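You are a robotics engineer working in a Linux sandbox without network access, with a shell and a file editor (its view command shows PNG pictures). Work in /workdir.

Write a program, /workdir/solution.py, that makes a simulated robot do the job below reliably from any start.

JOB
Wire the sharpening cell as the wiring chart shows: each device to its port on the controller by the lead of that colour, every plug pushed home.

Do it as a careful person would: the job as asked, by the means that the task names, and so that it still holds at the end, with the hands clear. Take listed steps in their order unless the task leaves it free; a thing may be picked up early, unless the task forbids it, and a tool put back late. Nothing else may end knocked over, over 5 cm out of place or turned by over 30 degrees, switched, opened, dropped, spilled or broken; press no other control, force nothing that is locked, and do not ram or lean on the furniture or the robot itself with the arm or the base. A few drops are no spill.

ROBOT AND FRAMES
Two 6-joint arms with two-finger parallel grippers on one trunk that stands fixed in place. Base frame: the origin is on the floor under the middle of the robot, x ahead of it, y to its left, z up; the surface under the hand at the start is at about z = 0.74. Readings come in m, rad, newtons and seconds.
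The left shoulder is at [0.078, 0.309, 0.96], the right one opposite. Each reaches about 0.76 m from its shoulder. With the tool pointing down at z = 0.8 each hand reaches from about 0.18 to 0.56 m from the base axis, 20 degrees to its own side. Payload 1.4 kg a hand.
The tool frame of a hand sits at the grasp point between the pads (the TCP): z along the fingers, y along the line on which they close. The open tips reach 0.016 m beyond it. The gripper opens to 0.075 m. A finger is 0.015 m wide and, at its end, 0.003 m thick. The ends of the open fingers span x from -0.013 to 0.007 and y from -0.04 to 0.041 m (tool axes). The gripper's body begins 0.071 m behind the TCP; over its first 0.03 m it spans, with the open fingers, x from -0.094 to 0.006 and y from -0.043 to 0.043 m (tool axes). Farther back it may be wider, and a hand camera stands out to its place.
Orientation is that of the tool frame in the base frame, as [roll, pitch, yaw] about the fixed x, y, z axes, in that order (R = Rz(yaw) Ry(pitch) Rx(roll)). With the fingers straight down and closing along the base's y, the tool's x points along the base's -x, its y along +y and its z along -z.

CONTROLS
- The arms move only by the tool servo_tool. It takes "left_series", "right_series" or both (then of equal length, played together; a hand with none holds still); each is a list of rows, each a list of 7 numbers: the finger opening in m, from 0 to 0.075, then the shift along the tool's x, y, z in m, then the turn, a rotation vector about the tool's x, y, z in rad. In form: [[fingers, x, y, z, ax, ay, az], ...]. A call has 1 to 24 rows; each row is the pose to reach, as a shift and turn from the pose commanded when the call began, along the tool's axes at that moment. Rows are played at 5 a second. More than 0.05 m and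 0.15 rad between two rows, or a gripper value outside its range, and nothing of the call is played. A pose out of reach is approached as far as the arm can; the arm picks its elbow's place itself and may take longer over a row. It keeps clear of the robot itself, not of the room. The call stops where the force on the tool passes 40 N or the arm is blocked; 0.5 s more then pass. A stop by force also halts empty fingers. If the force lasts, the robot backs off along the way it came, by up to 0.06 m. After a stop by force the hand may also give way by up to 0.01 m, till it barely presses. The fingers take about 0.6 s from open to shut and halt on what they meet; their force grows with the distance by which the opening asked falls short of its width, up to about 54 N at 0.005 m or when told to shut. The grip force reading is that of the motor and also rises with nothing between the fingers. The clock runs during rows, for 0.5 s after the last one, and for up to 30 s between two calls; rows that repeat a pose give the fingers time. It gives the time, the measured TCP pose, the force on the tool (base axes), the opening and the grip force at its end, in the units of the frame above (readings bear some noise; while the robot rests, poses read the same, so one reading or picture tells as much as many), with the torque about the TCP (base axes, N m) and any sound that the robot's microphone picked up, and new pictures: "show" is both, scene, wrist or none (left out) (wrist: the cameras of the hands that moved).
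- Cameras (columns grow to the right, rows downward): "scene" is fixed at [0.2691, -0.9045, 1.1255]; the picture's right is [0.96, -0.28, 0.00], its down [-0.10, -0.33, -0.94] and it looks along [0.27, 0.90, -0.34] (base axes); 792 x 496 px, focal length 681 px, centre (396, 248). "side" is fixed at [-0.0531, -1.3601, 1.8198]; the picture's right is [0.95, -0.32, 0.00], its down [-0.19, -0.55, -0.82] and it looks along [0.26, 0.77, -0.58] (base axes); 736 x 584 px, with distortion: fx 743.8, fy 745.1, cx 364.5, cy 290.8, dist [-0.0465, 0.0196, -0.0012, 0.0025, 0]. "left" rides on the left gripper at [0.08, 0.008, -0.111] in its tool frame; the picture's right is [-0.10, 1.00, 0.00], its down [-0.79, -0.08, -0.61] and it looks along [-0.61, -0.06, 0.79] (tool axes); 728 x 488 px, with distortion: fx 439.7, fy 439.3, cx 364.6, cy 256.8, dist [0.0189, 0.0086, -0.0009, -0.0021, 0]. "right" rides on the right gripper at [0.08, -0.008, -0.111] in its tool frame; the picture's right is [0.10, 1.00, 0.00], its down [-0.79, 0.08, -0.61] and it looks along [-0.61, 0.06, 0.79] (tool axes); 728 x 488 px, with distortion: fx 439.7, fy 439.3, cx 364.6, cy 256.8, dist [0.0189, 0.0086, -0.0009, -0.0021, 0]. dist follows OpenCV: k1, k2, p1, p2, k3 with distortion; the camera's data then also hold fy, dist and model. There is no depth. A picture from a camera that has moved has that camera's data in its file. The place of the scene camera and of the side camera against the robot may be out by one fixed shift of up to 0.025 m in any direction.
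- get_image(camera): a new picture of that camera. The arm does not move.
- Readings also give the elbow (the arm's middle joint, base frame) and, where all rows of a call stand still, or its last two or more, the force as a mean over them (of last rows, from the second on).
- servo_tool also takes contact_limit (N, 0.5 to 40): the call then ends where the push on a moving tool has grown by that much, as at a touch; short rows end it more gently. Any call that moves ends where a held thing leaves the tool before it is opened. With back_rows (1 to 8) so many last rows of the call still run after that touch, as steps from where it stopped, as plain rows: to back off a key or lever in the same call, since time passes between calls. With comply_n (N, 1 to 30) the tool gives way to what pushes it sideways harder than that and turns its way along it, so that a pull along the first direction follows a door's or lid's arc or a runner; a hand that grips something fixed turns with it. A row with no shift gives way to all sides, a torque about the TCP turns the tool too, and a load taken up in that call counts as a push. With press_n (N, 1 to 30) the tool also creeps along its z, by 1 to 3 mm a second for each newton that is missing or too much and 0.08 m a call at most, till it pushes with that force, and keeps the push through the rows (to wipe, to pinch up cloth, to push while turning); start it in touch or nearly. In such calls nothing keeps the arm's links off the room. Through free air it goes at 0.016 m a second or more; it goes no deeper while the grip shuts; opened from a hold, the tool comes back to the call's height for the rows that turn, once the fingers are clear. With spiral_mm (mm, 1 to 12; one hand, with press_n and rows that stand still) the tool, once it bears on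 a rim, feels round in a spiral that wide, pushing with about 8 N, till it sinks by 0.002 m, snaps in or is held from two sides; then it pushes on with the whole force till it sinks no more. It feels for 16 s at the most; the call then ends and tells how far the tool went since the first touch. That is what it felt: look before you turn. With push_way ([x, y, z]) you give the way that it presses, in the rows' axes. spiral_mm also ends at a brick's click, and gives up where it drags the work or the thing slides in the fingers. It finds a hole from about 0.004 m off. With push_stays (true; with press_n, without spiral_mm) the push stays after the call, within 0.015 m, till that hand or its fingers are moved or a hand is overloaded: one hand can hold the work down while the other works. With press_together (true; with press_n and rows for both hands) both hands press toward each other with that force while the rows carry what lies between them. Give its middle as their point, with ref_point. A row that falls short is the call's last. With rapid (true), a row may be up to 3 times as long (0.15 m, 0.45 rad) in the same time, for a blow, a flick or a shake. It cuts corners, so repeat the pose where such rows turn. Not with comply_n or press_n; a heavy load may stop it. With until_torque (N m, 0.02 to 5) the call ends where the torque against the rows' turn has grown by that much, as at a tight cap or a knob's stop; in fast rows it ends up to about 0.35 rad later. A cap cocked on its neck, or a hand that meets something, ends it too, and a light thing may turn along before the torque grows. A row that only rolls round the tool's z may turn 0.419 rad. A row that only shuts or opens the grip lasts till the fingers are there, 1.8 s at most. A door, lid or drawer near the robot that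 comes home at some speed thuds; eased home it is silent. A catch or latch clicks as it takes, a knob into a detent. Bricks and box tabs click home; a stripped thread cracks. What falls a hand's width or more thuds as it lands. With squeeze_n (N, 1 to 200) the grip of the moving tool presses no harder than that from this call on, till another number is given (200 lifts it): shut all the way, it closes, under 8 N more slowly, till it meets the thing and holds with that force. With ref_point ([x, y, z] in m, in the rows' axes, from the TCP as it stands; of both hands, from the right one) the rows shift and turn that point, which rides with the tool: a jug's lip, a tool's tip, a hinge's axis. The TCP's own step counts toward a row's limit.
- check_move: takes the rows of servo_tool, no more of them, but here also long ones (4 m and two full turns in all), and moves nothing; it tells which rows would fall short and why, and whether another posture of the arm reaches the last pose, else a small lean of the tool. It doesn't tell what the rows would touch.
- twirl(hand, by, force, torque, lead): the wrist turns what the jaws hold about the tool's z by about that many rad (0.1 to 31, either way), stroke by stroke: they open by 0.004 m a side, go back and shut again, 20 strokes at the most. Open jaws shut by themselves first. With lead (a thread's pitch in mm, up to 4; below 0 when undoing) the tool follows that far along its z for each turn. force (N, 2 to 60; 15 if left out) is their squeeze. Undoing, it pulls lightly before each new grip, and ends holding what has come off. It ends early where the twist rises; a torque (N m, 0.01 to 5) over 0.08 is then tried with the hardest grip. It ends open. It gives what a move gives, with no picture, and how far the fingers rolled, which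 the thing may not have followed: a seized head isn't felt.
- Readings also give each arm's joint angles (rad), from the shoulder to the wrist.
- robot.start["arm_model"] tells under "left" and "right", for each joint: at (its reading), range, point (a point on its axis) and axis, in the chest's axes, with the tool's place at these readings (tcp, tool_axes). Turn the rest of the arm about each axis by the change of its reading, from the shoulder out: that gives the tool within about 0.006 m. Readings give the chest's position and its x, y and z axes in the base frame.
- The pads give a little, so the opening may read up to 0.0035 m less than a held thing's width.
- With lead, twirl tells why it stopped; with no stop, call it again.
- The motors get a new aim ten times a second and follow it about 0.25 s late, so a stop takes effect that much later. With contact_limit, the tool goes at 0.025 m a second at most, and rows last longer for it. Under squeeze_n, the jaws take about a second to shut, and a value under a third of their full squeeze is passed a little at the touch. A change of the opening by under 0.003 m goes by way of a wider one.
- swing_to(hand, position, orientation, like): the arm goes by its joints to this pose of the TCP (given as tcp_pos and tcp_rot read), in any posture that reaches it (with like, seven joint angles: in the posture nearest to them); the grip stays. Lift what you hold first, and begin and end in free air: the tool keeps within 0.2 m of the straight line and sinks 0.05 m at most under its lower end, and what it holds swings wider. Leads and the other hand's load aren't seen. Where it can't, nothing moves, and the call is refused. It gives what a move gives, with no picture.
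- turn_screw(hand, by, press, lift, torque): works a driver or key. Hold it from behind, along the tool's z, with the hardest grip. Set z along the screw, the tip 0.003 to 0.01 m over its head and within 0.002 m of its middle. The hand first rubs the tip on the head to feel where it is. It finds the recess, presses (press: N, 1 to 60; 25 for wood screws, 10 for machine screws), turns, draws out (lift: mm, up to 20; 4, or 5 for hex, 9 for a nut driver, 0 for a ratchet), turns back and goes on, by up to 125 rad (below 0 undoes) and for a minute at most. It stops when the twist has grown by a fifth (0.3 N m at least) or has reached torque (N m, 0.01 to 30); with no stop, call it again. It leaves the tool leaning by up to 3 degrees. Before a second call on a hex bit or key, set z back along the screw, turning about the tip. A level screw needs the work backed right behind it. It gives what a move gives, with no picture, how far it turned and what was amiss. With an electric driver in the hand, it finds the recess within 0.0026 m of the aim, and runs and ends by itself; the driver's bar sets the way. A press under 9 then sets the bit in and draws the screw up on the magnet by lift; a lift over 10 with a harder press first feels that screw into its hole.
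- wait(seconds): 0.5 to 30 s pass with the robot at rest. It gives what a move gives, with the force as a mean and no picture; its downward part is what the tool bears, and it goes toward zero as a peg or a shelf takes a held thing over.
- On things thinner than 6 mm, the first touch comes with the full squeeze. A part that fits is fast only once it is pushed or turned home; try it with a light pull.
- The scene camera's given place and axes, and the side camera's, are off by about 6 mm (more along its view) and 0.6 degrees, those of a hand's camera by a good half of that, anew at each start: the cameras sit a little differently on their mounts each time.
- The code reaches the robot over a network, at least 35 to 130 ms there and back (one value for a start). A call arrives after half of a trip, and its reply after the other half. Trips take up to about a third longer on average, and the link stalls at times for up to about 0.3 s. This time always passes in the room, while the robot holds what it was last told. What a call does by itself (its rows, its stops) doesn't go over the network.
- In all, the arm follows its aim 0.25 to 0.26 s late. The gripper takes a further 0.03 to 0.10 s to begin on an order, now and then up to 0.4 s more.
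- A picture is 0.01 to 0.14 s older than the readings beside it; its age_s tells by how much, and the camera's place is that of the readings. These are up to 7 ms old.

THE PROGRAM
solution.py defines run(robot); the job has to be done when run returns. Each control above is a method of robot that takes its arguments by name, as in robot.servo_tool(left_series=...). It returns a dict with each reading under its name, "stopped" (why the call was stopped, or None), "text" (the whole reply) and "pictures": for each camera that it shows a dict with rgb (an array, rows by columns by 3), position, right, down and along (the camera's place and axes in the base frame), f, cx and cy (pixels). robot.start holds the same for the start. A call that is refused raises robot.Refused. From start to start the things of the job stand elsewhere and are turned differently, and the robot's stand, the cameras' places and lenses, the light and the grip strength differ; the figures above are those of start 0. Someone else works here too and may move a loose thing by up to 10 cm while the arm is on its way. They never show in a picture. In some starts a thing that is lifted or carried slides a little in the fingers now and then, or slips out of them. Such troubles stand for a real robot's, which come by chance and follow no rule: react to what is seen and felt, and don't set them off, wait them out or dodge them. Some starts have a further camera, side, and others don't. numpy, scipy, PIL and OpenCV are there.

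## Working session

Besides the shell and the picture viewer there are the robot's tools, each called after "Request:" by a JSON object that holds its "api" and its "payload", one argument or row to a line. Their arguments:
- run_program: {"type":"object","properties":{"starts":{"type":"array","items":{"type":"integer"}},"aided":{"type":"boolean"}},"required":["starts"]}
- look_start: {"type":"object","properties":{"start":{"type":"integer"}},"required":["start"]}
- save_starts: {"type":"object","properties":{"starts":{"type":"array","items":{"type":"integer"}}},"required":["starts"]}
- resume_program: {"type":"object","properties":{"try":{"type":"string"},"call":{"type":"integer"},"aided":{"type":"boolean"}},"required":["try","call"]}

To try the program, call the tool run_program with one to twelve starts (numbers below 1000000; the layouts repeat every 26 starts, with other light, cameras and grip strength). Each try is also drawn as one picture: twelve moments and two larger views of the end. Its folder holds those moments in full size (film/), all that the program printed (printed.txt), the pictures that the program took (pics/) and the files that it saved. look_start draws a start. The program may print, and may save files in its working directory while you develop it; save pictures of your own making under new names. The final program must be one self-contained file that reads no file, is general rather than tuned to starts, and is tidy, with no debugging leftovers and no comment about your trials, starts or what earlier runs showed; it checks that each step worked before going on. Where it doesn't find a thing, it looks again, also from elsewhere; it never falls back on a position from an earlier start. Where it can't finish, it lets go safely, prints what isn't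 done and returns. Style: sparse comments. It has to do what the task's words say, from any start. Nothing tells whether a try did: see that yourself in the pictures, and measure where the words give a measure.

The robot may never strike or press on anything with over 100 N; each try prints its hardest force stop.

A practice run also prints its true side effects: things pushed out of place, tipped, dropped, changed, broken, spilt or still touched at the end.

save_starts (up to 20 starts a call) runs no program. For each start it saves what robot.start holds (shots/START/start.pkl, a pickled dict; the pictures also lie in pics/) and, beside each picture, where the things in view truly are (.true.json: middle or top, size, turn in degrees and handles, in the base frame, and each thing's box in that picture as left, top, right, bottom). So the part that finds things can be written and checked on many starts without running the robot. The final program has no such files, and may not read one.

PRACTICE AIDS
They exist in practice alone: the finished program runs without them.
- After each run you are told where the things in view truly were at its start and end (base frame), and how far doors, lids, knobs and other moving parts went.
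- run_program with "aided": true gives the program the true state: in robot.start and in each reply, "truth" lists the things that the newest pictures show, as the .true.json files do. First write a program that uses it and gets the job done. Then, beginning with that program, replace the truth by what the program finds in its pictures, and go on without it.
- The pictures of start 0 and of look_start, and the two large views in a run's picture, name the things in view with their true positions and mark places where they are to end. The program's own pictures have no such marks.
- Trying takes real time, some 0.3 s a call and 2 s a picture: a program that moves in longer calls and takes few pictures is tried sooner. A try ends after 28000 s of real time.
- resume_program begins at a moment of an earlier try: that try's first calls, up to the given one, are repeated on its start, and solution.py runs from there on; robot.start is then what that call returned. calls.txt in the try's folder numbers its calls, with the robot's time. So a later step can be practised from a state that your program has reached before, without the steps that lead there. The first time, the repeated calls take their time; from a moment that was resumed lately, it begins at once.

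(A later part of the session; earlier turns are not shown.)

```bash
cd /workdir && cat src/a_kin.py src/b_vision.py
```

```text
from collections import namedtuple
from functools import lru_cache
from itertools import combinations, permutations, product

import cv2
import numpy as np
from scipy.spatial.transform import Rotation as Rot

JOINTS = [0, 1, 3, 4, 5, 6]
DOWN = np.diag([-1.0, 1.0, -1.0])
EX, EY, EZ = np.eye(3)
DEG = np.pi / 180


def norm(v):
    return float(np.linalg.norm(v))


def unit(v):
    return np.asarray(v, float) / (norm(v) + 1e-12)


def rot(w):
    return cv2.Rodrigues(np.asarray(w, float).reshape(3))[0]


def rotvec(R):
    return Rot.from_matrix(R).as_rotvec()


def turns(axis, angles):
    angles = np.asarray(angles, float)
    return Rot.from_rotvec(np.outer(angles.ravel(), axis)).as_matrix().reshape(angles.shape + (3, 3))


def frame(R, p):
    R, p = np.asarray(R), np.asarray(p)
    T = np.zeros(np.broadcast_shapes(R.shape[:-2], p.shape[:-1]) + (4, 4))
    T[..., :3, :3], T[..., :3, 3], T[..., 3, 3] = R, p, 1
    return T


def shifted(T, d):
    return frame(T[..., :3, :3], T[..., :3, 3] + d)


def backed(T, distance):
    return shifted(T, -distance * T[..., :3, 2])


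def inv(T):
    R = np.swapaxes(T[..., :3, :3], -1, -2)
    return frame(R, -(R @ T[..., :3, 3:])[..., 0])


def apply(T, p):
    p = np.asarray(p, float)
    return p @ np.swapaxes(T[..., :3, :3], -1, -2) + (T[..., None, :3, 3] if p.ndim > 1 else T[..., :3, 3])


def cheapest(options):
    return min(options, key=lambda option: option[0])


def squared(M):
    u, _, vt = np.linalg.svd(M)
    return u @ vt


def between(A, B, s):
    R = rot(s * rotvec(B[:3, :3] @ A[:3, :3].T)) @ A[:3, :3]
    return frame(R, A[:3, 3] + s * (B[:3, 3] - A[:3, 3]))


def apart(A, B):
    return norm(A[:3, 3] - B[:3, 3]), norm(rotvec(A[:3, :3] @ B[:3, :3].T))


def attitude(yaw=0.0, lean=0.0, side=0.0):
    """Fingers down, leaned away from the camera's side, then sideways, then turned about the vertical."""
    return turns(EZ, yaw) @ turns(EX, side) @ turns(-EY, lean) @ DOWN


class Chain:
    """Kinematics of one arm in the base frame."""

    def __init__(self, model, chest):
        self.q0 = np.array(model['at'])[JOINTS]
        self.lo, self.hi = np.array(model['range'])[JOINTS].T
        self.point = np.array(model['point'])[JOINTS] + chest
        self.axis = np.array([unit(a) for a in np.array(model['axis'])[JOINTS]])
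        self.T0 = frame(squared(np.array(model['tool_axes']).T), np.array(model['tcp']) + chest)
        self.square = np.array([0, 0, 1, 1, 1, 0]) * np.pi / 2
        T, p, a = self.links(self.square)
        self.signs = np.sign([a[0, 2], a[4, 0], a[5, 2]])
        self.foot = p[0, :2]
        wrist = np.array([p[5, 0], p[5, 1], p[4, 2]])
        self.wrist = apply(inv(T), wrist)
        self.drop = p[3, 2] - p[4, 2]
        self.shoulder = np.array([p[1, 0] - p[0, 0], p[1, 2]])
        self.upper, self.fore = norm(p[2] - p[1]), norm(p[3] - p[2])
        self.crook = np.arctan2(p[3, 0] - p[2, 0], p[3, 2] - p[2, 2])
        self.lo[2] = max(self.lo[2], np.pi / 2 - self.crook + 0.42)

    def links(self, q):
        R, p = np.eye(3), np.zeros(3)
        points, axes = np.zeros((6, 3)), np.zeros((6, 3))
        for i in range(6):
            points[i], axes[i] = R @ self.point[i] + p, R @ self.axis[i]
            R = R @ rot(self.axis[i] * (q[i] - self.q0[i]))
            p = points[i] - R @ self.point[i]
        return frame(R, p) @ self.T0, points, axes

    def fk(self, q):
        return self.links(q)[0]

    def jacobian(self, q):
        T, points, axes = self.links(q)
        return T, np.vstack([np.cross(axes, T[:3, 3] - points).T, axes.T])

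    def ik(self, T):
        """Elbow-up joint angles for one pose or many, limits unchecked; NaN beyond the arm's length."""
        w = apply(T, self.wrist)
        dx, dy = w[..., 0] - self.foot[0], w[..., 1] - self.foot[1]
        yaw = np.arctan2(dy, dx)
        M = turns(-EZ, yaw) @ T[..., :3, :3] @ DOWN
        pitch, side = np.arctan2(M[..., 0, 2], M[..., 2, 2]), np.arcsin(np.clip(-M[..., 1, 2], -1, 1))
        roll = np.arctan2(M[..., 1, 0], M[..., 1, 1])
        r = np.hypot(dx, dy) + self.drop * np.sin(pitch) - self.shoulder[0]
        z = w[..., 2] + self.drop * np.cos(pitch) - self.shoulder[1]
        c = (r * r + z * z - self.upper ** 2 - self.fore ** 2) / (2 * self.upper * self.fore)
        bend = np.arccos(np.where(np.abs(c) < 0.975, c, np.nan))
        lift = np.arctan2(r, z) - np.arctan2(self.fore * np.sin(bend), self.upper + self.fore * c)
        elbow = bend - self.crook
        s = self.signs
        return self.square + np.stack([s[0] * yaw, lift, elbow, pitch - lift - elbow, s[1] * side, s[2] * roll], -1)

    def skeleton(self, q):
        """For many postures: the tool's pose, and the places of the elbow and the two wrist joints."""
        yaw, lift, elbow, pitch, side, roll = (q - self.square).T
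        yaw, side, roll, pitch = yaw * self.signs[0], side * self.signs[1], roll * self.signs[2], pitch + lift + elbow
        angles = np.c_[lift, lift + elbow + self.crook, pitch]
        lengths = [self.upper, self.fore, -self.drop]
        r = self.shoulder[0] + np.cumsum(np.sin(angles) * lengths, 1)
        z = self.shoulder[1] + np.cumsum(np.cos(angles) * lengths, 1)
        points = np.stack([self.foot[0] + r * np.cos(yaw)[:, None], self.foot[1] + r * np.sin(yaw)[:, None], z], -1)
        R = turns(EZ, yaw) @ turns(EY, pitch) @ turns(EX, side) @ turns(EZ, roll) @ DOWN
        return frame(R, points[:, 2] - R @ self.wrist), points

    def margin(self, q):
        return np.nan_to_num(np.minimum(q - self.lo, self.hi - q).min(-1), nan=-1.0)

    def weight_torque(self, q):
        T, p, a = self.links(q)
        parts = [(1.3, (p[1] + p[2]) / 2, 1), (1.0, (p[2] + p[3]) / 2, 2), (1.2, apply(T, [-0.044, 0, -0.15]), 5)]
        tau = np.zeros(6)
        for mass, centre, last in parts:
            d = centre - p[:last + 1]
            tau[:last + 1] += 9.8 * mass * (d[:, 0] * a[:last + 1, 1] - d[:, 1] * a[:last + 1, 0])
        return tau
TABLE, TOP = 0.74, 0.77
HUES = {'red': (0, 20), 'yellow': (46, 20), 'green': (132, 38), 'blue': (220, 28)}
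# Half sizes of the body (thickness, width, length), and the pin's length and half width.
PLUGS = {'red': ((0.0065, 0.0065, 0.0135), 0.009, 0.00275), 'yellow': ((0.0065, 0.0065, 0.0135), 0.014, 0.00175),
         'green': ((0.0065, 0.0065, 0.0135), 0.014, 0.00175), 'blue': ((0.005, 0.0085, 0.013), 0.01, 0.006)}
BEVEL = 0.0018
THIN, FAT = 0.5, 0.6
CORNERS = np.array([[i, j, k] for i in (-1, 1) for j in (-1, 1) for k in (-1, 1)], float)


def disc(size):
    size = int(size) | 1
    return cv2.getStructuringElement(cv2.MORPH_ELLIPSE, (size, size))


def sample(image, uv):
    uv = np.asarray(uv, np.float32).reshape(1, -1, 2)
    return cv2.remap(image, uv[..., 0], uv[..., 1], cv2.INTER_LINEAR, borderMode=cv2.BORDER_REPLICATE)[0]


def segment_distance(p, a, b):
    s = np.clip((p - a) @ (b - a) / ((b - a) @ (b - a) + 1e-12), 0, 1)
    return np.linalg.norm(p - a - s[:, None] * (b - a), axis=1)


class View:
    """An undistorted, white-balanced picture; T is the camera's pose."""

    def __init__(self, picture):
        self.f = np.array([picture['f'], picture.get('fy', picture['f'])], float)
        self.c = np.array([picture['cx'], picture['cy']], float)
        self.T = frame(squared(np.c_[picture['right'], picture['down'], picture['along']]), picture['position'])
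        rgb = np.ascontiguousarray(picture['rgb'])
        self.size = np.array(rgb.shape[1::-1])
        if picture.get('dist') is not None:
            K = np.array([[self.f[0], 0, self.c[0]], [0, self.f[1], self.c[1]], [0, 0, 1]])
            maps = cv2.initUndistortRectifyMap(K, np.array(picture['dist'], float), None, K,
                                               rgb.shape[1::-1], cv2.CV_32FC1)
            rgb = cv2.remap(rgb, *maps, cv2.INTER_CUBIC, borderMode=cv2.BORDER_REPLICATE)
        rgb = cv2.GaussianBlur(rgb.astype(np.float32), (0, 0), 0.6) + 2
        few = rgb[::4, ::4].reshape(-1, 3)
        light = few[few.sum(1) >= np.percentile(few.sum(1), 60)]
        warm = light[:, 0] / light[:, 2]
        self.rgb = rgb / np.median(light[warm >= np.percentile(warm, 40)], axis=0).astype(np.float32)
        self.grey = self.rgb.mean(2)
        self.hue, self.sat, self.val = cv2.split(cv2.cvtColor(self.rgb, cv2.COLOR_RGB2HSV))
        self.masks = {}
        self.hands = np.zeros((0, 4))

    def pixels(self, points):
        return points[..., :2] / np.maximum(points[..., 2:], 1e-3) * self.f + self.c

    def project(self, points):
        return self.pixels(apply(inv(self.T), points))

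    def inside(self, uv, border=0):
        return np.all((uv >= border) & (uv <= self.size - 1 - border), axis=-1)

    def rays(self, uv):
        uv = np.asarray(uv, float)
        return np.concatenate([(uv - self.c) / self.f, np.ones(uv.shape[:-1] + (1,))], -1) @ self.T[:3, :3].T

    def on_level(self, uv, z):
        rays = self.rays(uv)
        return self.T[:3, 3] + rays * (z - self.T[2, 3]) / np.minimum(rays[..., 2:], -1e-3)

    def scale(self, point):
        return self.f[0] / max(apply(inv(self.T), point)[2], 0.02)

    def behind_hands(self, points):
        """Which points, given in the camera's frame, the spheres of the hands may cover."""
        distance = np.linalg.norm(points, axis=1, keepdims=True)
        along = points / distance @ self.hands[:, :3].T
        beside = (self.hands[:, :3] ** 2).sum(1) - along ** 2
        radius = self.hands[:, 3]
        return ((beside < radius ** 2) & (along > radius) & (along < distance + 0.5 * radius)).any(1)

    def tint(self, colour):
        """How much of each pixel has that colour, from 0 to 1."""
        if colour not in self.masks:
            hue, span = HUES[colour]
            chroma = self.sat * self.val * (np.abs((self.hue - hue + 180) % 360 - 180) < span)
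            strong = chroma * ((self.sat > 0.48) & (chroma > 0.09))
            near = cv2.dilate(strong, disc(5))
            self.masks[colour] = np.where(near > 0, np.minimum(chroma / (near + 1e-6), 1), 0).astype(np.float32)
        return self.masks[colour]

    def marks(self):
        """Dark marks on the level of the box tops: pixel, place, length, width, fullness and direction."""
        ground = cv2.morphologyEx(self.grey, cv2.MORPH_CLOSE, np.ones((29, 29), np.uint8))
        dark = 1 - self.grey / ground
        mask = (dark > 0.33) & (dark > 0.55 * cv2.dilate(dark, disc(7))) & (ground > 0.25)
        count, labels, stats, _ = cv2.connectedComponentsWithStats(mask.astype(np.uint8))
        found = []
        for i in range(1, count):
            x, y, w, h, area = stats[i]
            if not 5 <= area <= 1500 or not self.inside(np.array([[x, y], [x + w, y + h]]), 2).all():
                continue
            v, u = np.nonzero(labels[y:y + h, x:x + w] == i)
            u, v = u + x, v + y
            if self.sat[v, u].mean() > 0.55 and self.val[v, u].mean() > 0.2:
                continue
            places = self.on_level(np.c_[u, v], TOP)[:, :2]
            weight = np.abs(self.rays(np.c_[u, v])[:, 2]) ** -3
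            middle = np.average(places, axis=0, weights=weight * dark[v, u])
            spread, axes = np.linalg.eigh(np.cov(places.T))
            width, length = np.sqrt(12 * np.maximum(spread, 1e-9))
            patch = weight.sum() * (self.T[2, 3] - TOP) ** 2 / self.f.prod()
            found.append([*self.project([*middle, TOP]), *middle, length, width, patch / (length * width),
                          abs(axes[0, 1])])
        return np.array(found).reshape(-1, 8)


def outline_field(view, colour, centre, reach):
    """Signed distance (px, positive outside) to the colour's outline around a pixel."""
    lo = np.clip(np.floor(centre - reach), 0, view.size - 8).astype(int)
    hi = np.clip(np.ceil(centre + reach), lo + 8, view.size).astype(int)
    zoom = 3
    tint = cv2.resize(view.tint(colour)[lo[1]:hi[1], lo[0]:hi[0]], None, fx=zoom, fy=zoom,
                      interpolation=cv2.INTER_LINEAR)
    mask = (tint > 0.5).astype(np.uint8)
    outside = np.minimum(cv2.distanceTransform(1 - mask, cv2.DIST_L2, 5), 500)
    within = np.minimum(cv2.distanceTransform(mask, cv2.DIST_L2, 5), 500)
    field = cv2.GaussianBlur(np.where(mask, 0.5 - within, outside - 0.5).astype(np.float32) / zoom, (0, 0), 1.5)
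    return lambda uv: sample(field, (uv - lo + 0.5) * zoom - 0.5)


def plug_outline(view, colour, C):
    """Points of the body's silhouette edges (plug frame) and their outward normals, for the plug at C in the camera."""
    half, pin, pin_half = PLUGS[colour]
    corners = CORNERS * (np.array(half) - BEVEL)
    uv = view.pixels(apply(C, corners))
    hull = cv2.convexHull(uv.astype(np.float32), returnPoints=False).ravel()
    scale = view.f[0] / max(C[2, 3], 0.02)
    points, normals = [], []
    for a, b in zip(hull, np.roll(hull, -1)):
        count = int(np.ceil(norm(uv[b] - uv[a]) / scale / 0.0013))
        n = unit([uv[b, 1] - uv[a, 1], uv[a, 0] - uv[b, 0]])
        n *= np.sign(n @ (uv[a] - uv.mean(0)))
        points += [corners[a] + (corners[b] - corners[a]) * (k + 0.5) / count for k in range(count)]
        normals += [n] * count
    points, normals = np.array(points), np.array(normals)
    at = view.pixels(apply(C, points)) + normals * BEVEL * scale
    ends = view.pixels(apply(C, np.outer([-half[2] - 0.012, -half[2], half[2], half[2] + pin], EZ)))
    keep = segment_distance(at, ends[0], ends[1]) > 0.0042 * scale
    if C[:3, 2] @ (C[:3, 3] + C[:3, 2] * half[2]) < 0:
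        keep &= segment_distance(at, ends[2], ends[3]) > (pin_half + 0.0006) * scale
    return points[keep], normals[keep]


def fit_plug(views, colour, T0, sigma, cameras=None, loose=0.004):
    """Fits the plug's pose (z toward the pin, y across its width) to its outlines.

    sigma is the allowed spread of shift and turn along the axes of the frame that T0 is given in;
    the cameras after the first may be out of place by loose, and each outline may be a little fat or thin.
    Returns the pose, the share of the outline that agrees, and the share that is seen to disagree.
    """
    cameras = [inv(c) for c in (cameras or [v.T for v in views])]
    fields = []
    for view, cam in zip(views, cameras):
        p = apply(cam, T0[:3, 3])
        fields.append(outline_field(view, colour, view.pixels(p), 0.045 * view.f[0] / max(p[2], 0.05)))
    sigma = np.r_[sigma, [1e-6] * 3, FAT, ([loose] * 3 + [FAT]) * (len(views) - 1)]
    x = np.zeros(len(sigma))
    agree = disagree = 0.0
    for slack in (0.004, 0.004, 0.003, 0.003, 0.002, 0.002, 0.001, 0.001, 0.0006, 0.0006, 0.0005, 0.0005):
        T = frame(rot(x[3:6]) @ T0[:3, :3], T0[:3, 3] + x[:3])
        H, g, good, bad = np.diag(sigma ** -2.0), x / sigma ** 2, [], []
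        for k, (view, cam, field) in enumerate(zip(views, cameras, fields)):
            at = np.r_[:6, 6 + 4 * k:10 + 4 * k]
            C = cam @ shifted(T, x[at[6:9]])
            points, normals = plug_outline(view, colour, C)
            if len(points) < 4:
                return T, 0.0, 1.0
            P = apply(C, points)
            scale = view.f[0] / np.maximum(P[:, 2], 0.02)
            uv = view.pixels(P) + normals * (BEVEL * scale + x[at[9]] - THIN)[:, None]
            r = field(uv)
            slope = np.c_[field(uv + [1, 0]) - field(uv - [1, 0]), field(uv + [0, 1]) - field(uv - [0, 1])] / 2
            facing = (slope * normals).sum(1)
            hidden = (~view.inside(uv, 1) | (r > 1.0) & (sample(view.val, uv - normals) < 0.3)
                      | (r > -1.0) & view.behind_hands(P + np.insert(normals, 2, 0, axis=1) * BEVEL))
            weight = ~hidden * (facing > 0.3) / (1 + (r / np.maximum(slack * scale, 0.8)) ** 2)
            dP = np.c_[normals, -(normals * P[:, :2]).sum(1) / P[:, 2]] * scale[:, None] @ cam[:3, :3]
            J = np.c_[dP, np.cross(points @ T[:3, :3].T, dP), dP, np.ones(len(r))]
            H[np.ix_(at, at)] += J.T @ (J * weight[:, None])
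            g[at] += J.T @ (weight * r)
            close = np.abs(r) < np.maximum(0.0007 * scale, 1.1)
            good.append(close & ~hidden)
            bad.append(~close & ~hidden)
            view.fitted = C
            view.fat, view.res = x[at[9]], (points, normals, r, weight)  #D
        step = np.linalg.solve(H, -g)
        x += step / max(1.0, norm(step[:3]) / 0.008, norm(step[3:6]) / 0.3)
        agree, disagree = np.concatenate(good).mean(), np.concatenate(bad).mean()
    return frame(rot(x[3:6]) @ T0[:3, :3], T0[:3, 3] + x[:3]), float(agree), float(disagree)


def fingertips(view, mount):
    """Pixels of the two open fingers' tips, or None where they do not stand out."""
    found = []
    for uv in view.pixels(apply(inv(mount), FINGERTIPS)):
        x, y = np.round(uv).astype(int) - 40
        patch = cv2.resize(view.grey[y:y + 90, x:x + 80], None, fx=4, fy=4, interpolation=cv2.INTER_LINEAR)
        ground, finger = np.median(patch[:60]), np.percentile(patch[-60:], 8)
        if ground < 1.8 * finger:
            return None
        _, labels = cv2.connectedComponents((patch < (ground + finger) / 2).astype(np.uint8))
        v, u = np.nonzero(labels == labels[-20, np.argmin(patch[-20])])
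        end = v < v.min() + 12
        if v.min() < 8 or np.ptp(u[end]) > 64:
            return None
        found.append([x + (u[end].mean() + 0.5) / 4 - 0.5, y + v.min() / 4 - 0.5])
    return np.array(found)


FINGERTIPS = np.array([[0.006, -0.039, 0.0152], [0.006, 0.039, 0.0152]])
```

```bash
cd /workdir && cat src/d_room.py src/e_arm.py
```

```text
PAD = np.array([0.001, 0, 0.0095])
PAD_GIVE = 0.0011
CRUISE = 0.915
# Blocks that stand on the table, in the row's frame: x from, x to, y from, y to, top.
FIXTURES = np.array([[-0.032, 0.048, -0.13, 0.13, TOP]]
                    + [[-0.035, 0.085, y - 0.0425, y + 0.0425, TOP] for y in (0.32, 0.2, -0.2, -0.32)]
                    + [[0.04, 0.076, -0.218, -0.182, 0.868], [0.035, 0.08, -0.35, -0.29, 0.795],
                       [0.05, 0.07, 0.175, 0.225, 0.815], [0.046, 0.085, 0.304, 0.336, 0.853],
                       [0.031, 0.05, 0.309, 0.331, 0.836], [-1.0, 1.0, 0.62, 1.0, 2.0]])
STAND = np.array([-1.0, 0.168, -0.43, 0.43, 0.853])
CHART = np.array([0.335, -0.235, 0.21])
CHART_FACE = unit([-0.30, 0, 0.155])


def held(phi, psi, s):
    """A plug's pose in the tool: tipped by phi from the fingers' way, rolled by psi, gripped s ahead of its middle."""
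    R = turns(EY, phi) @ turns(EZ, psi)
    return frame(R, PAD - np.asarray(s)[..., None] * R[..., :3, 2])


def grip_of(H):
    """The tipping angle of a held plug, and where along it the pads lie."""
    return float(np.arctan2(H[0, 2], H[2, 2])), float((PAD - H[:3, 3]) @ H[:3, 2])


def finger_balls(opening, depths):
    balls = []
    for depth in depths:
        r = (0.003 + 0.25 * depth) / 2
        flat, sloped = 0.006 - r, -0.003 - 0.75 * depth + 1.25 * r
        for x in np.linspace(flat, sloped, 3 if depth < 0.03 else 4):
            balls += [[x, way * (opening / 2 + r), 0.016 - depth, r] for way in (-1, 1)]
    return balls


@lru_cache(256)
def hand_balls(side, opening, fine=False):
    """Spheres (x, y, z, radius) that stand for a hand, in its tool frame."""
    depths = ((0.0018, 0.0045, 0.008, 0.012, 0.017, 0.023, 0.031, 0.041, 0.053, 0.067, 0.08) if fine
              else (0.0018, 0.011, 0.025, 0.045, 0.07))
    body = [[x, y, -0.086, 0.019] for x in (-0.078, -0.044, -0.01) for y in (-0.03, 0, 0.03)]
    return np.array(finger_balls(opening, depths) + body + [
        [-0.044, 0, -0.125, 0.037], [-0.044, 0, -0.166, 0.05], [0.005, 0, -0.135, 0.016], [0.042, 0, -0.125, 0.014],
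        [0.08, 0.008 * side, -0.111, 0.021]])


def hand_lumps(side):
    return np.array([[-0.005, 0, -0.005, 0.022], [-0.025, 0, -0.04, 0.038], [-0.044, 0, -0.09, 0.066],
                     [-0.044, 0, -0.166, 0.052], [0.03, 0, -0.128, 0.025], [0.08, 0.008 * side, -0.111, 0.023]])


def placed(T, balls):
    centres = apply(T, balls[:, :3])
    return np.concatenate([centres, np.broadcast_to(balls[:, 3:], centres.shape[:-1] + (1,))], -1)


def gaps(a, b):
    """Distances between all spheres of two sets."""
    square = ((a[..., :3] ** 2).sum(-1)[..., None] + (b[..., :3] ** 2).sum(-1)[..., None, :]
              - 2 * a[..., :3] @ np.swapaxes(b[..., :3], -1, -2))
    return np.sqrt(np.maximum(square, 0)) - a[..., 3:] - b[..., None, :, 3]


Seat = namedtuple('Seat', 'colour yaw')


class Room:
    """What the hands must keep clear of."""

    def __init__(self, cal):
        self.cal = cal
        self.plugged, self.tried = {}, []

    def blocks(self):
        if self.cal.place is None:
            return np.array([STAND, [0.2, 1.0, -1.0, 1.0, 0.87]])
        plugs = [[-0.009, 0.009, SOCKETS[name] - 0.009, SOCKETS[name] + 0.009, TOP + 0.045] for name in self.plugged]
        return np.vstack([np.vstack([FIXTURES] + plugs) + np.r_[np.repeat(self.cal.place, 2), 0], STAND])

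    def clearance(self, balls):
        """How far each sphere is from the things on the table, the stand and the wall."""
        x, y, z, r = np.moveaxis(balls, -1, 0)
        nearest = np.full(x.shape, 1.0)
        for x0, x1, y0, y1, top in self.blocks():
            dx, dy, dz = np.maximum(x0 - x, x - x1), np.maximum(y0 - y, y - y1), z - top
            outside = np.sqrt(np.maximum(dx, 0) ** 2 + np.maximum(dy, 0) ** 2 + np.maximum(dz, 0) ** 2)
            nearest = np.minimum(nearest, outside + np.minimum(np.maximum(np.maximum(dx, dy), dz), 0))
        if self.cal.place is not None:
            x, y = x - self.cal.place[0], y - self.cal.place[1]
            face = (x - CHART[0]) * CHART_FACE[0] + (z - TABLE) * CHART_FACE[2]
            nearest = np.minimum(nearest, np.maximum(np.maximum(face, z - 1.05), np.maximum(CHART[1] - y, y - CHART[2])))
        return nearest - r

    def level(self, place):
        """The height of what lies under a place."""
        x0, x1, y0, y1, top = self.blocks().T
        under = (x0 < place[0]) & (place[0] < x1) & (y0 < place[1]) & (place[1] < y1) & (top <= TOP)
        return TOP if under.any() else TABLE
OPEN = 0.075
TAIL, LEASH = np.array([0, 0, -0.05]), 0.26
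# How far a joint's aim must lead it before it moves, backward and forward: unloaded, and per N m of load.
FRICTION = np.array([[-6.5, -7.5, -9.0, -9.5, -11.0, -11.0], [6.0, 5.8, 5.0, 8.0, 11.0, 10.5]]) / 1000
LOAD_FRICTION = np.array([[0, -2.4, -1.6, -12.0, -45.0, 0], [0, 1.7, 1.8, 8.5, 42.0, 0]]) / 1000
JITTER = np.array([0.0015, 0.0028, 0.0038, 0.003, 0.0022, 0.0022])
SUBSETS = np.array([[k >> j & 1 for j in range(6)] for k in range(1, 64)])
STIFFNESS = np.array([80.0, 80, 80, 10, 10, 10])


class Setback(Exception):
    """A step did not work out; the job may try again."""


class Arm:
    """One arm, driven through its joints' friction. Poses are true ones, by the calibration."""

    def __init__(self, robot, hand, chain, room):
        self.robot, self.hand, self.chain, self.room, self.cal = robot, hand, chain, room, room.cal
        self.other = self.plug = self.anchor = None
        self.side = 1 if hand == 'left' else -1
        self.q, self.way = chain.q0.copy(), np.zeros(6)
        self.aim, self.aim_q = chain.fk(chain.q0), chain.q0.copy()
        self.grit = np.ones((2, 6))
        self.opening, self.snapped = OPEN, False
        self.read(robot.start)

    def read(self, reply):
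        hand = self.hand
        q = np.array(reply[hand + '_joint angles'])[JOINTS]
        T, J = self.chain.jacobian(q)
        R = Rot.from_euler('xyz', reply[hand + '_tcp_rot']).as_matrix()
        trust = np.array([1 / 0.00015] * 3 + [1 / 0.001] * 3)
        e = np.r_[reply[hand + '_tcp_pos'] - T[:3, 3], rotvec(R @ T[:3, :3].T)] * trust
        J = J * trust[:, None]
        q = q + np.linalg.solve(J.T @ J + np.eye(6) / 0.0008 ** 2, J.T @ e)
        self.way = np.where(np.abs(q - self.q) > 0.003, np.clip((self.aim_q - q) / 0.005, -1, 1), self.way)
        self.q, self.reply = q, reply
        self.gap, self.force = reply[hand + '_finger_gap'], np.array(reply[hand + '_wrist_force'])
        self.snapped |= 'snap' in str(reply.get('heard'))

    @property
    def T(self):
        return self.cal.tool(self.hand, self.q, self.way)

    def joints(self, T, margin=0.03):
        q = self.cal.joints(self.hand, T)
        return q if self.chain.margin(q) > margin else None

    def postures(self, T):
        return self.chain.ik(inv(self.cal.foot(self.hand)) @ T) - self.cal.x[self.hand][:6]

    def lumps(self, q):
        """For many postures: the tool's pose, and spheres round the hand and the forearm."""
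        T, points = self.chain.skeleton(q + self.cal.x[self.hand][:6])
        foot = self.cal.foot(self.hand)
        T, points = foot @ T, apply(foot, points)
        forearm = points[:, :1] + np.linspace(0, 1, 4)[:, None] * (points[:, 1:2] - points[:, :1])
        return T, np.concatenate([placed(T, hand_lumps(self.side)), np.insert(forearm, 3, 0.05, axis=2)], 1)

    def admitted(self, q):
        """For many postures: whether the robot lets the camera come that near to its stand."""
        camera = apply(self.chain.skeleton(q)[0], hand_lumps(self.side)[-1, :3])
        return (camera[:, 0] > 0.195) | (camera[:, 2] > 0.88) | (np.abs(camera[:, 1]) > 0.46)

    def bent(self, q, points, force):
        """For many postures: the aims with which a point of the tool bears down with a force."""
        heights = [(self.chain.skeleton(q + 0.001 * d)[0] @ np.insert(points, 3, 1, axis=1)[..., None])[:, 2, 0]
                   for d in np.eye(7, 6)]
        return q - (heights[:6] - heights[6]).T / 0.001 * force / STIFFNESS

    def clearance(self, q, alone=False):
        T, lumps = self.lumps(q)
        parts = np.concatenate([placed(T, hand_balls(self.side, round(self.opening, 3))[::3]), lumps[:, 3:]], 1)
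        if self.plug is not None:
            parts = np.concatenate([parts, placed(T @ self.plug, np.array([[0, 0, 0.02, 0.012]]))], 1)
        room = np.minimum(self.room.clearance(parts), parts[..., 2] - parts[..., 3] - TABLE).min(1)
        other = 1.0 if alone else gaps(lumps, self.other.lumps(self.other.q[None])[1]).min((1, 2))
        return np.minimum(np.minimum(room, other), np.where(self.admitted(q), 1.0, -0.01))

    def slide(self, q, shift):
        """Postures that lead from q along a straight shift, the hand leaning where the joints need it."""
        path, count = [q], int(np.ceil(norm(shift) / 0.02))
        for _ in range(count):
            J = self.chain.jacobian(path[-1])[1] * np.array([1, 1, 1, 0.06, 0.06, 0.06])[:, None]
            free = np.ones(6, bool)
            for _ in range(3):
                step = np.linalg.solve((J * free).T @ (J * free) + 3e-5 * np.eye(6), shift / count @ (J * free)[:3])
                free &= ~((path[-1] + step < self.chain.lo + 0.04) & (step < 0)
                          | (path[-1] + step > self.chain.hi - 0.04) & (step > 0))
            path.append(path[-1] + step * free)
        return path

    def column(self, q, level=CRUISE):
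        rise = level - self.cal.tool(self.hand, q)[2, 3]
        return self.slide(q, rise * EZ) if rise > 0.005 else [q]

    def span(self, T):
        """For many poses of the tool: how far the held plug's cable has to reach to its other, seated end."""
        if self.plug is None or self.anchor is None:
            return np.zeros(T.shape[:-2])
        return np.linalg.norm(apply(T @ self.plug, TAIL) - self.anchor, axis=-1)

    def route(self, start, goal):
        """Two postures by way of which the arm gets from start to goal without touching anything."""
        rng = np.random.default_rng(0)
        ends = np.array([start, goal])
        need = min(0.025, self.clearance(ends).min() - 0.002)
        leash = max(LEASH, self.span(self.lumps(ends)[0]).max() + 0.005)
        share = np.linspace(0, 1, 9)[:-1, None]
        options = []
        for spread, count in ((0, 1), (0.1, 80), (0.2, 120), (0.35, 200), (0.6, 300)):
            vias = start + np.outer([1 / 3, 2 / 3], goal - start) + spread * rng.normal(size=(count, 2, 6))
            vias = np.clip(vias, self.chain.lo + 0.04, self.chain.hi - 0.04)
            stops = np.insert(vias, [0, 2], ends, axis=1)
            paths = (stops[:, :-1, None] + share * np.diff(stops, axis=1)[:, :, None]).reshape(-1, 6)
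            poses = self.lumps(paths)[0].reshape(count, -1, 4, 4)
            places, pull = poses[..., :3, 3], np.maximum(self.span(poses).max(1) - leash, 0)
            cost = (np.linalg.norm(np.diff(places, axis=1), axis=2).sum(1) + 30 * pull
                    + 0.05 * np.linalg.norm(np.diff(stops, axis=1), axis=2).sum(1))
            cost[self.clearance(paths).reshape(count, -1).min(1) < need] = np.inf
            cost[places[..., 2].min(1) < places[0, [0, -1], 2].min() - 0.03] = np.inf
            best = cost.argmin()
            if np.isfinite(cost[best]):
                options.append((cost[best], list(vias[best])))
                if pull[best] < 0.003:
                    break
        if not options:
            raise Setback('the %s arm finds no free way' % self.hand)
        return cheapest(options)[1]

    def travel(self, goal, pace=0.035, short_by=(0, 0, 0)):
        """Goes up, over and down to a pose, or to one that is shifted from it."""
        q = self.joints(goal, 0.0)
        if q is None:
            raise Setback('the %s arm cannot reach a pose' % self.hand)
        up, down = self.column(self.q), self.column(self.slide(q, np.array(short_by))[-1])[::-1]
        if self.follow(up[1:] + self.route(up[-1], down[0]) + down, pace):
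            raise Setback('the %s arm was stopped on its way' % self.hand)

    def play(self, aims, **options):
        """Plays joint aims as rows; returns why the robot stopped, or None."""
        for first in range(0, len(aims), 16):
            poses = [self.chain.fk(q) for q in aims[first:first + 16]]
            rows = [[self.opening, *D[:3, 3], *rotvec(D[:3, :3])] for D in (inv(self.aim) @ T for T in poses)]
            try:
                reply = self.robot.servo_tool(**{self.hand + '_series': np.array(rows).tolist()}, **options)
            except self.robot.Refused:
                self.rest()
                return 'refused'
            self.aim, self.aim_q = poses[-1], aims[first + len(poses) - 1]
            self.read(reply)
            self.other.read(reply)
            if reply['stopped'] and 'commanded pose is now the measured' in reply['text']:
                self.aim, self.aim_q = self.chain.fk(self.q), self.q.copy()
                return reply['stopped']
            if reply['stopped'] or any('out of reach' in key for key in reply):
                self.rest()
                return reply['stopped'] or 'out of reach'
        return None

    def rest(self):
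        """Makes the commanded pose a known one again after rows that fell short."""
        for shift in (0.0, 0.005, 0.015, 0.03):
            self.aim_q = self.slide(self.q, np.array([shift, 0, shift]))[-1].copy()
            self.aim = self.chain.fk(self.aim_q)
            try:
                return self.read(self.robot.swing_to(
                    hand=self.hand, position=self.aim[:3, 3].tolist(), like=list(self.reply[self.hand + '_joint angles']),
                    orientation=Rot.from_matrix(self.aim[:3, :3]).as_euler('xyz').tolist()))
            except self.robot.Refused:
                continue
        self.aim, self.aim_q = self.chain.fk(self.q), self.q.copy()

    def steps(self, start, end, pace):
        """Joint values from start to end, so close that no row passes the pace (m) or the turning limit."""
        count = 1
        while True:
            qs = [start + (end - start) * k / count for k in range(count + 1)]
            poses = [self.chain.fk(q) for q in qs]
            worst = max(max(d / pace, a / min(0.13, 6 * pace)) for d, a in map(apart, poses, poses[1:]))
            if worst <= 1:
                return qs[1:]
            count = max(count + 1, int(np.ceil(count * worst)))

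    def slack(self, q):
        return (FRICTION + LOAD_FRICTION * np.abs(self.chain.weight_torque(q))) * self.grit

    def lead(self, q, step):
        """How far the aims must lie beyond q + step for the joints to make that step."""
        back, forth = self.slack(q)
        return np.where(step > 0, forth, -back) * np.tanh(step / (0.7 * JITTER))

    def learn_friction(self, before, step):
        lag, moved = self.aim_q - self.q, (self.q - before) * np.sign(step)
        for side, edge in enumerate(self.slack(self.q)):
            telling = (step * edge > 0) & ((moved > 0.003) | (lag / edge > 1))
            self.grit[side] = np.clip(self.grit[side] * np.where(telling, 0.5 + 0.5 * lag / edge, 1), 0.5, 1.6)

    def follow(self, path, pace=0.03, **options):
        """Goes through motor angles, leading each joint by its friction."""
        aims, last, aim = [], self.q, self.aim_q
        self.grit += (1 - self.grit) * min(0.2 + 2 * norm(path[-1] - last), 0.8)
        for goal in path:
            step = goal - last
            for q in self.steps(last, goal, pace):
                ahead = np.clip(q + self.lead(q, step), self.chain.lo + 0.002, self.chain.hi - 0.002)
                aims += self.steps(aim, ahead, 0.045)
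                last, aim = q, aims[-1]
        before = self.q
        stopped = self.play(aims + [aim], **options)
        if not stopped:
            self.learn_friction(before, step * (np.abs(step) > 0.004))
        return stopped

    def move(self, goal, pace=0.03, within=None):
        """Goes straight to a pose."""
        start = self.T
        d, a = apart(start, goal)
        count = int(np.ceil(max(d / 0.025, a / 0.2, 1)))
        path = [self.joints(between(start, goal, k / count), 0.0) for k in range(1, count + 1)]
        if path[-1] is None:
            raise Setback('the %s arm cannot reach a pose' % self.hand)
        if self.follow([q for q in path if q is not None], pace) or within and self.settle(goal, within):
            raise Setback('the %s arm was stopped on its way' % self.hand)

    def withdraw(self, back, rise=0.0, pace=0.012):
        self.follow(self.slide(self.q, rise * EZ - back * self.T[:3, 2])[1:], pace)

    def settle(self, goal, within, point=(0, 0, 0.01), tries=7):
        """Nudges the joints until a point of the tool is where the goal pose has it, within so much along each axis."""
        scale = 1 / np.r_[within * np.ones(3), [0.04] * 3]
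        for _ in range(tries):
            T = self.T
            e = np.r_[apply(goal, point) - apply(T, point), rotvec(goal[:3, :3] @ T[:3, :3].T)] * scale
            if VERBOSE[0]: say('  settle', e / scale * 1e3, 'lag', (self.aim_q - self.q) * 1e3)  #D
            if norm(e) < 1:
                break
            _, p, a = self.chain.links(self.q)
            J = np.vstack([np.cross(a, apply(T, point) - p).T, a.T]) * scale[:, None] * SUBSETS[:, None]
            Jt = np.swapaxes(J, 1, 2)
            steps = np.linalg.solve(Jt @ J + np.eye(6) * 30, (Jt @ e)[..., None])
            jitter = np.minimum(JITTER, 0.6 * np.abs(steps[..., 0]) + 0.3 * JITTER)
            expected = ((J @ steps)[..., 0] - e) ** 2 + ((J * jitter[:, None]) ** 2).sum(2)
            step = 0.9 * steps[expected.sum(1).argmin(), :, 0]
            before, slack = self.q, self.slack(self.q)
            aim = before + np.where(step != 0, step + self.lead(before, step), np.clip(self.aim_q - before, *0.6 * slack))
            stopped = self.play(self.steps(self.aim_q, aim, 0.045) + [aim])
            if stopped:
                return stopped
            self.learn_friction(before, step)
        return None

    def press(self, force, point, ahead=0.002):
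        """Bears straight down with a point of the tool."""
        T, p, a = self.chain.links(self.q)
        J = np.vstack([np.cross(a, apply(T, point) - p).T, a.T])
        step = np.linalg.solve(J, [0, 0, -ahead, 0, 0, 0])
        aim = self.q + step + self.lead(self.q, step) - J[2] * force / STIFFNESS
        return self.play(self.steps(self.aim_q, aim, 0.008) + [aim] * 2)

    def relax(self):
        for share in (0.5, 0.0):
            self.play(self.steps(self.aim_q, self.q + share * (self.aim_q - self.q), 0.01))

    def grip(self, opening, rows=2, **options):
        self.opening = opening
        return self.play([self.aim_q] * rows, **options)

    def look(self):
        view = View(self.robot.get_image(camera=self.hand)['pictures'][self.hand])
        view.hand, view.q, view.way = self.hand, self.q.copy(), self.way.copy()
        self.cal.locate(view)
        view.hands = placed(inv(view.T), np.vstack([
            placed(arm.T, hand_balls(arm.side, round(arm.gap + 0.001, 4), True) + [0, 0, 0, margin])
            for arm, margin in ((self, 0.0007), (self.other, 0.003))]))
        view.call = CALLS[0]  #D
        return view
```

```bash
cd /workdir && cat src/h_hands.py
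```

```text
def between_pads(H, colour, gap):
    """The pose that a plug takes between shut pads, given how far apart they stay."""
    phi, s = grip_of(H)
    R = turns(-EY, phi) @ H[:3, :3]
    before = np.arctan2(R[1, 0], R[0, 0])
    psi = (np.round(before / (5 * DEG)) + np.arange(-12, 13)) * 5 * DEG
    grips = held(phi, psi, 0.0)
    width = width_in(colour, grips)
    miss = np.abs(width - PAD_GIVE - gap) + (width > width_in(colour, H) + 0.002)
    best = ((miss / 0.0005) ** 2 + ((psi - before) / 0.45) ** 2 + 1.5 * (np.abs(np.sin(2 * psi)) > 0.1)).argmin()
    if miss[best] > 0.0016:
        raise Setback('the %s plug is not between the fingers' % colour)
    R = grips[best, :3, :3]
    return frame(R, apply(H, s * EZ) * [1, 0, 1] - s * R[:, 2])


def shut(arm, colour, H):
    arm.grip(0.0, 4)
    say('shut', arm.hand, gripinfo(H), arm.gap, arm.reply['stopped'])  #D
    arm.plug = between_pads(H, colour, arm.gap)


def in_hand(arm, colour, depth=0.0006, tipping=0.005):
    """Looks how the plug sits in the fingers; depth and tipping tell how little is known of that."""
    expected = between_pads(arm.plug, colour, arm.gap)
    view = arm.look()
    ray = expected[:3, 3] - view.mount[:3, 3]
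    B = frame(turns(EY, np.arctan2(ray[0], ray[2])), np.zeros(3))

    def fit(slid, tipped, depth, tipping):
        H = frame(turns(EY, tipped), PAD) @ shifted(expected, slid * expected[:3, 2] - PAD)
        H, agree, disagree = fit_plug([view], colour, inv(B) @ H, [0.004, 0.0006, depth, 0.008, tipping, 0.008],
                                      [inv(B) @ view.mount])
        return (agree - disagree) / (agree + disagree + 0.05) - 0.03 * apart(B @ H, expected)[1], B @ H

    score, H = fit(0, 0, depth, tipping)
    if score < 0.6 or apart(H, expected)[0] > 0.001 + 1.5 * depth:
        say('in hand: slid?', score, gripinfo(H))  #D
        score, H = max((fit(slid, tipped, 0.003, max(tipping, 0.08)) for slid, tipped in
                        ((0, 0), (-0.005, 0), (0.005, 0), (-0.01, 0), (0.01, 0), (0, -0.35), (0, 0.35))), key=lambda o: o[0])
    say('in hand', arm.hand, gripinfo(arm.plug), '->', gripinfo(H), score, arm.gap, truthof(view, view.tool @ H, colour))  #D
    view.fitted = inv(view.mount) @ H  #D
    dump('hand', [view], colour)  #D
    if score < 0.25:
        raise Setback('the %s plug is not seen in the fingers' % colour)
    arm.plug = H
    return view


def park(arm):
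    T = frame(attitude(0, 25 * DEG), [0.3, 0.36 * arm.side, 1.04])
    if apart(arm.T, T)[0] > 0.03:
        arm.travel(T)


def pick(arm, colour, plug, front):
    """Takes a loose plug by its front or its rear and lifts it."""
    def aim():
        cost, T, opening = picking(arm, plug, colour, front)
        if not np.isfinite(cost):
            raise Setback('the %s plug is out of reach' % colour)
        say('aim', cost, gripinfo(inv(T) @ plug.pose), 'skew', np.arcsin(T[:3, 1] @ plug.pose[:3, 2]) / DEG, 'tilt', np.arcsin(T[2, 1]) / DEG, 'q2', arm.postures(T)[2])  #D
        arm.opening = opening
        return T, unit(EZ - T[2, 1] * T[:3, 1])

    park(arm.other)
    T, up = aim()
    try:
        arm.travel(T, short_by=0.055 * up)
        view = arm.look()
        plug = find_again(view, plug, colour, arm.room)
        dump('hover', view, colour, [inv(view.T) @ plug.pose] if plug else [])  #D
        if plug is None:
            raise Setback('the %s plug is no longer where it was' % colour)
        T, up = aim()
        if apart(arm.T, T)[1] > 0.6:
            arm.travel(T, short_by=0.055 * up)
        arm.move(shifted(T, 0.018 * up), 0.015, 0.002)
        view = arm.look()
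        P, agree, disagree = fit_plug([view], colour, plug.pose, [0.004, 0.004, 0.0006, 0.03, 0.03, 0.15])
        dump('low', view, colour)  #D
        say('low', (P - plug.pose)[:3, 3] * 1e3, agree, disagree, truthof(view, P, colour))  #D
        if agree - 0.6 * disagree < 0.35:
            raise Setback('the %s plug is no longer where it was' % colour)
        T = P @ inv(plug.pose) @ T
        arm.move(shifted(T, 0.01 * up), 0.006, 0.0015)
        arm.move(T, 0.004)
        arm.settle(T, (0.0018, 0.0018, 0.0012), tries=2)
        say('touch', (arm.T - T)[:3, 3] * 1e3)  #D
        if apart(arm.T, T)[0] > 0.006:
            raise Setback('the fingers do not get down to the %s plug' % colour)
        shut(arm, colour, inv(arm.T) @ P)
    finally:
        arm.room.tried.append(T)
    arm.withdraw(0, 0.04, 0.015)
    in_hand(arm, colour, 0.0015, 0.06)


def taking(giver, colour, socket):
    """The grips by which the other hand may take a held plug, their costs, and the plug's poses when home."""
    taker = giver.other
    rear, rear_costs = rear_grips(colour)
    if grip_of(giver.plug)[1] > 0:
        grips, (costs, homes) = rear, insertion(taker, socket, colour, rear)
        costs = costs + rear_costs
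    else:
        (grips, costs), homes = front_grips(colour), None
        later = insertion(giver, socket, colour, rear)[0] + rear_costs
        good = later < later.min() + 1.5
        costs = costs + [np.min(crowding(taker, G, giver, rear[good], colour) + later[good], initial=np.inf) for G in grips]
    return grips, costs + crowding(giver, giver.plug, taker, grips, colour), homes


def take(giver, colour, P, G):
    """Brings a held plug to the pose P, where the other hand shuts on it with the grip G."""
    taker = giver.other
    giver.travel(P @ inv(giver.plug), 0.025)
    seen = in_hand(giver, colour)
    if crowding(giver, giver.plug, taker, G[None], colour)[0] > 7.5:
        raise Setback('the %s plug has shifted in the fingers' % colour)
    P = giver.T @ giver.plug
    taker.opening = width_in(colour, G) + SPREAD + 0.012
    taker.travel(backed(P @ inv(G), 0.05))
    for back in (0.03, 0.012):
        taker.move(backed(P @ inv(G), back), 0.012, 0.002)
        view = taker.look()
        camera = shifted(giver.T @ seen.mount, P[:3, 3] - (giver.T @ giver.plug)[:3, 3])
        Q, agree, disagree = fit_plug([view, seen], colour, P, [0.003] * 3 + [0.05] * 3, [view.T, camera])
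        say('take', (inv(taker.T) @ Q - inv(taker.T) @ P)[:3, 3] * 1e3, np.degrees(apart(P, Q)[1]), agree, disagree, truthof(view, Q, colour))  #D
        dump('take', [view], colour)  #D
        if disagree > 0.45 * agree:
            raise Setback('the other hand does not make out the %s plug' % colour)
        P = Q
        taker.opening = width_in(colour, G) + SPREAD
    before = giver.T @ giver.plug
    taker.move(P @ inv(G), 0.005, 0.001)
    P = giver.T @ giver.plug @ inv(before) @ P
    say('at', (inv(taker.T) @ P - G)[:3, 3] * 1e3, 'giver moved', apart(giver.T @ giver.plug, before)[0] * 1e3)  #D
    if apart(taker.T @ G, P)[0] > 0.0035:
        raise Setback('the hands did not meet to pass the %s plug' % colour)
    shut(taker, colour, inv(taker.T) @ P)


def hand_over(giver, colour, socket, spot, anchor):
    """Passes a plug to the other hand, which takes it by the free end."""
    taker, shun = giver.other, []
    while taker.plug is None:
        cost, P, G = meeting(giver, taker, *taking(giver, colour, socket), spot, anchor, shun)
        if not np.isfinite(cost) or len(shun) == 3:
            raise Setback('the hands cannot pass the %s plug' % colour)
        say('meet', giver.hand, cost, P[:3, 3], P[:3, 2], gripinfo(G), 'q2', giver.postures(P @ inv(giver.plug))[2], taker.postures(P @ inv(G))[2])  #D
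        try:
            take(giver, colour, P, G)
        except Setback:
            say('RETAKE', sys.exc_info()[1])  #D
            shun.append(P)
            if apart(taker.T, giver.T)[0] < 0.1:
                taker.grip(taker.gap + SPREAD if taker.opening == 0 else taker.opening, 3)
                taker.withdraw(0.05)
            park(taker)
            in_hand(giver, colour)
    giver.grip(giver.gap + SPREAD, 3)
    giver.plug = None
    giver.withdraw(0.03, pace=0.01)
    giver.withdraw(0.035, pace=0.02)
    park(giver)
    in_hand(taker, colour, 0.0025, 0.02)


def pin_at(arm, colour, R, place):
    """The tool's pose that puts the held plug's tip at a place, with the plug turned as R."""
    return frame(R, place - R @ pin_tip(colour)) @ inv(arm.plug)


def opening_of(socket, view, cal, level):
    """Where a picture shows a socket's opening, by the marks around it if it is hidden."""
    places = apply(cal.row, MARKS)
    marks = view.marks()
    pairs = match_marks(marks, places, 0.005)
    uv = view.project(cal.socket(socket))
    if len(pairs):
        weight = 1 / (np.linalg.norm(places[pairs[:, 0]] - cal.socket(socket), axis=1) + 0.015) ** 2
        uv = uv + np.average(marks[pairs[:, 1], :2] - view.project(places[pairs[:, 0]]), 0, weight)
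    say('hole', list(SOCKETS).index(socket) in pairs[:, 0], len(pairs), uv - view.project(cal.socket(socket)))  #D
    return view.on_level(uv, level)


def lower(arm, colour, R, place):
    """Lets the pin down on a place until it is stopped or well below it; returns the height of its tip."""
    tip, stalls = apply(arm.plug, pin_tip(colour)), 0
    T = pin_at(arm, colour, R, place + 0.005 * EZ)
    arm.move(T, 0.004)
    arm.settle(T, (0.0007, 0.0007, 0.002), tip, 4)
    height = apply(arm.T, tip)[2]
    trace = [(apply(arm.T, tip) - place) * 1e3]  #D
    for _ in range(12):
        arm.settle(pin_at(arm, colour, R, np.r_[place[:2], height - 0.0022]), 0.0008, tip, 1)
        before, height = height, apply(arm.T, tip)[2]
        stalls = stalls + 1 if before - height < 0.0006 else 0
        trace.append((apply(arm.T, tip) - place) * 1e3)  #D
        if stalls == 3 or height < place[2] - 0.006:
            break
    say('lower', *['%.1f,%.1f,%.1f' % tuple(t) for t in trace], truthof(None, arm.T @ arm.plug, colour))  #D
    return height


def push_home(arm, colour, level):
    """Presses the held plug down, harder step by step; returns whether it went home."""
    tip = apply(arm.plug, pin_tip(colour))
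    sunk = level - apply(arm.T, tip)[2]
    trace = []  #D
    for force in (4, 8, 11, 14, 17, 20, 24):
        if arm.snapped or force > 14 and sunk < 0.0015 and level - apply(arm.T, tip)[2] < 0.006:
            break
        arm.press(force, tip)
        trace.append('%d:%.1f' % (force, (apply(arm.T, tip)[2] - level) * 1e3))  #D
    if arm.snapped:
        arm.press(10, tip)
    arm.relax()
    say('push', *trace, 'relaxed', (apply(arm.T, tip)[2] - level) * 1e3, arm.snapped, truthof(None, arm.T @ arm.plug, colour))  #D
    return arm.snapped or level - apply(arm.T, tip)[2] > PLUGS[colour][1] - 0.001


def insert(arm, colour, socket):
    """One go at a socket with the held plug; returns whether it is home."""
    cal = arm.cal
    (cost,), (home,) = insertion(arm, socket, colour, arm.plug[None])
    say('insert', colour, socket, arm.hand, cost, 'q2', arm.postures(home @ inv(arm.plug))[2])  #D
    if not np.isfinite(cost):
        raise Setback('the %s plug is held badly for its socket' % colour)
    R = home[:3, :3]
    arm.room.tried.append(home @ inv(arm.plug))
    arm.travel(pin_at(arm, colour, R, cal.socket(socket) + 0.018 * EZ), 0.025)
    view = in_hand(arm, colour)
    cal.learn(view)
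    hole = opening_of(socket, view, cal, TOP)
    away = unit((hole - view.T[:3, 3]) * [1, 1, 0])
    # A touch beside the opening tells how deep in the picture the pin's tip lies.
    level = np.clip(lower(arm, colour, R, hole + away * (0.009 + PLUGS[colour][2])), TOP - 0.008, TOP + 0.008)
    hole = view.on_level(view.project(hole), level)
    arm.withdraw(0, 0.006)
    for nudge in (0, -0.0018, 0.0018):
        arm.move(pin_at(arm, colour, R, hole + 0.008 * EZ), 0.006)
        view = in_hand(arm, colour)
        hole = opening_of(socket, view, cal, level)
        dump('socket', view, colour, marks=[hole])  #D
        arm.snapped = False
        lower(arm, colour, R, hole + nudge * away)
        if push_home(arm, colour, level):
            return True
        arm.withdraw(0, 0.025)
    return False


def let_go(arm):
    arm.grip(arm.gap + RELEASE + PAD_GIVE, 3)
    arm.plug = None
    arm.withdraw(0.02, 0.015, 0.01)
    arm.follow(arm.column(arm.q, 0.95), 0.02)


def lay_down(arm, colour, near):
    """Lays the held plug on the table, where both hands reach it well."""
    yaw, lean, dx, dy = grid(np.arange(-90, 91, 15) * DEG, np.arange(-15, 46, 10) * DEG, (-0.11, 0.14, 0.17),
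                             np.arange(-3, 4) * 0.04)
    T = frame(attitude(yaw, lean), near + np.c_[dx, dy, 0 * dx])
    P = T @ arm.plug
    low = np.minimum(apply(P, np.array([pin_tip(colour), -0.02 * EZ]))[..., 2].min(1) - 0.005, T[:, 2, 3] - 0.016)
    T = shifted(T, np.outer(TABLE + 0.002 - low, EZ))
    cost = (strain(arm, T, 0.03)[0] + 3 * P[:, 2, 2] ** 2 + 0.5 * P[:, 0, 2] + 2 * (dx < 0)
            + 8 * np.linalg.norm(T[:, :2, 3] - [0.45, 0], axis=1) + 100 * np.maximum(arm.span(T) - 0.22, 0))
    T = T[cost.argmin()]
    say('lay down', T[:3, 3], cost.min())  #D
    arm.travel(T, 0.02, 0.02 * EZ)
    arm.move(T, 0.006)
    let_go(arm)
```

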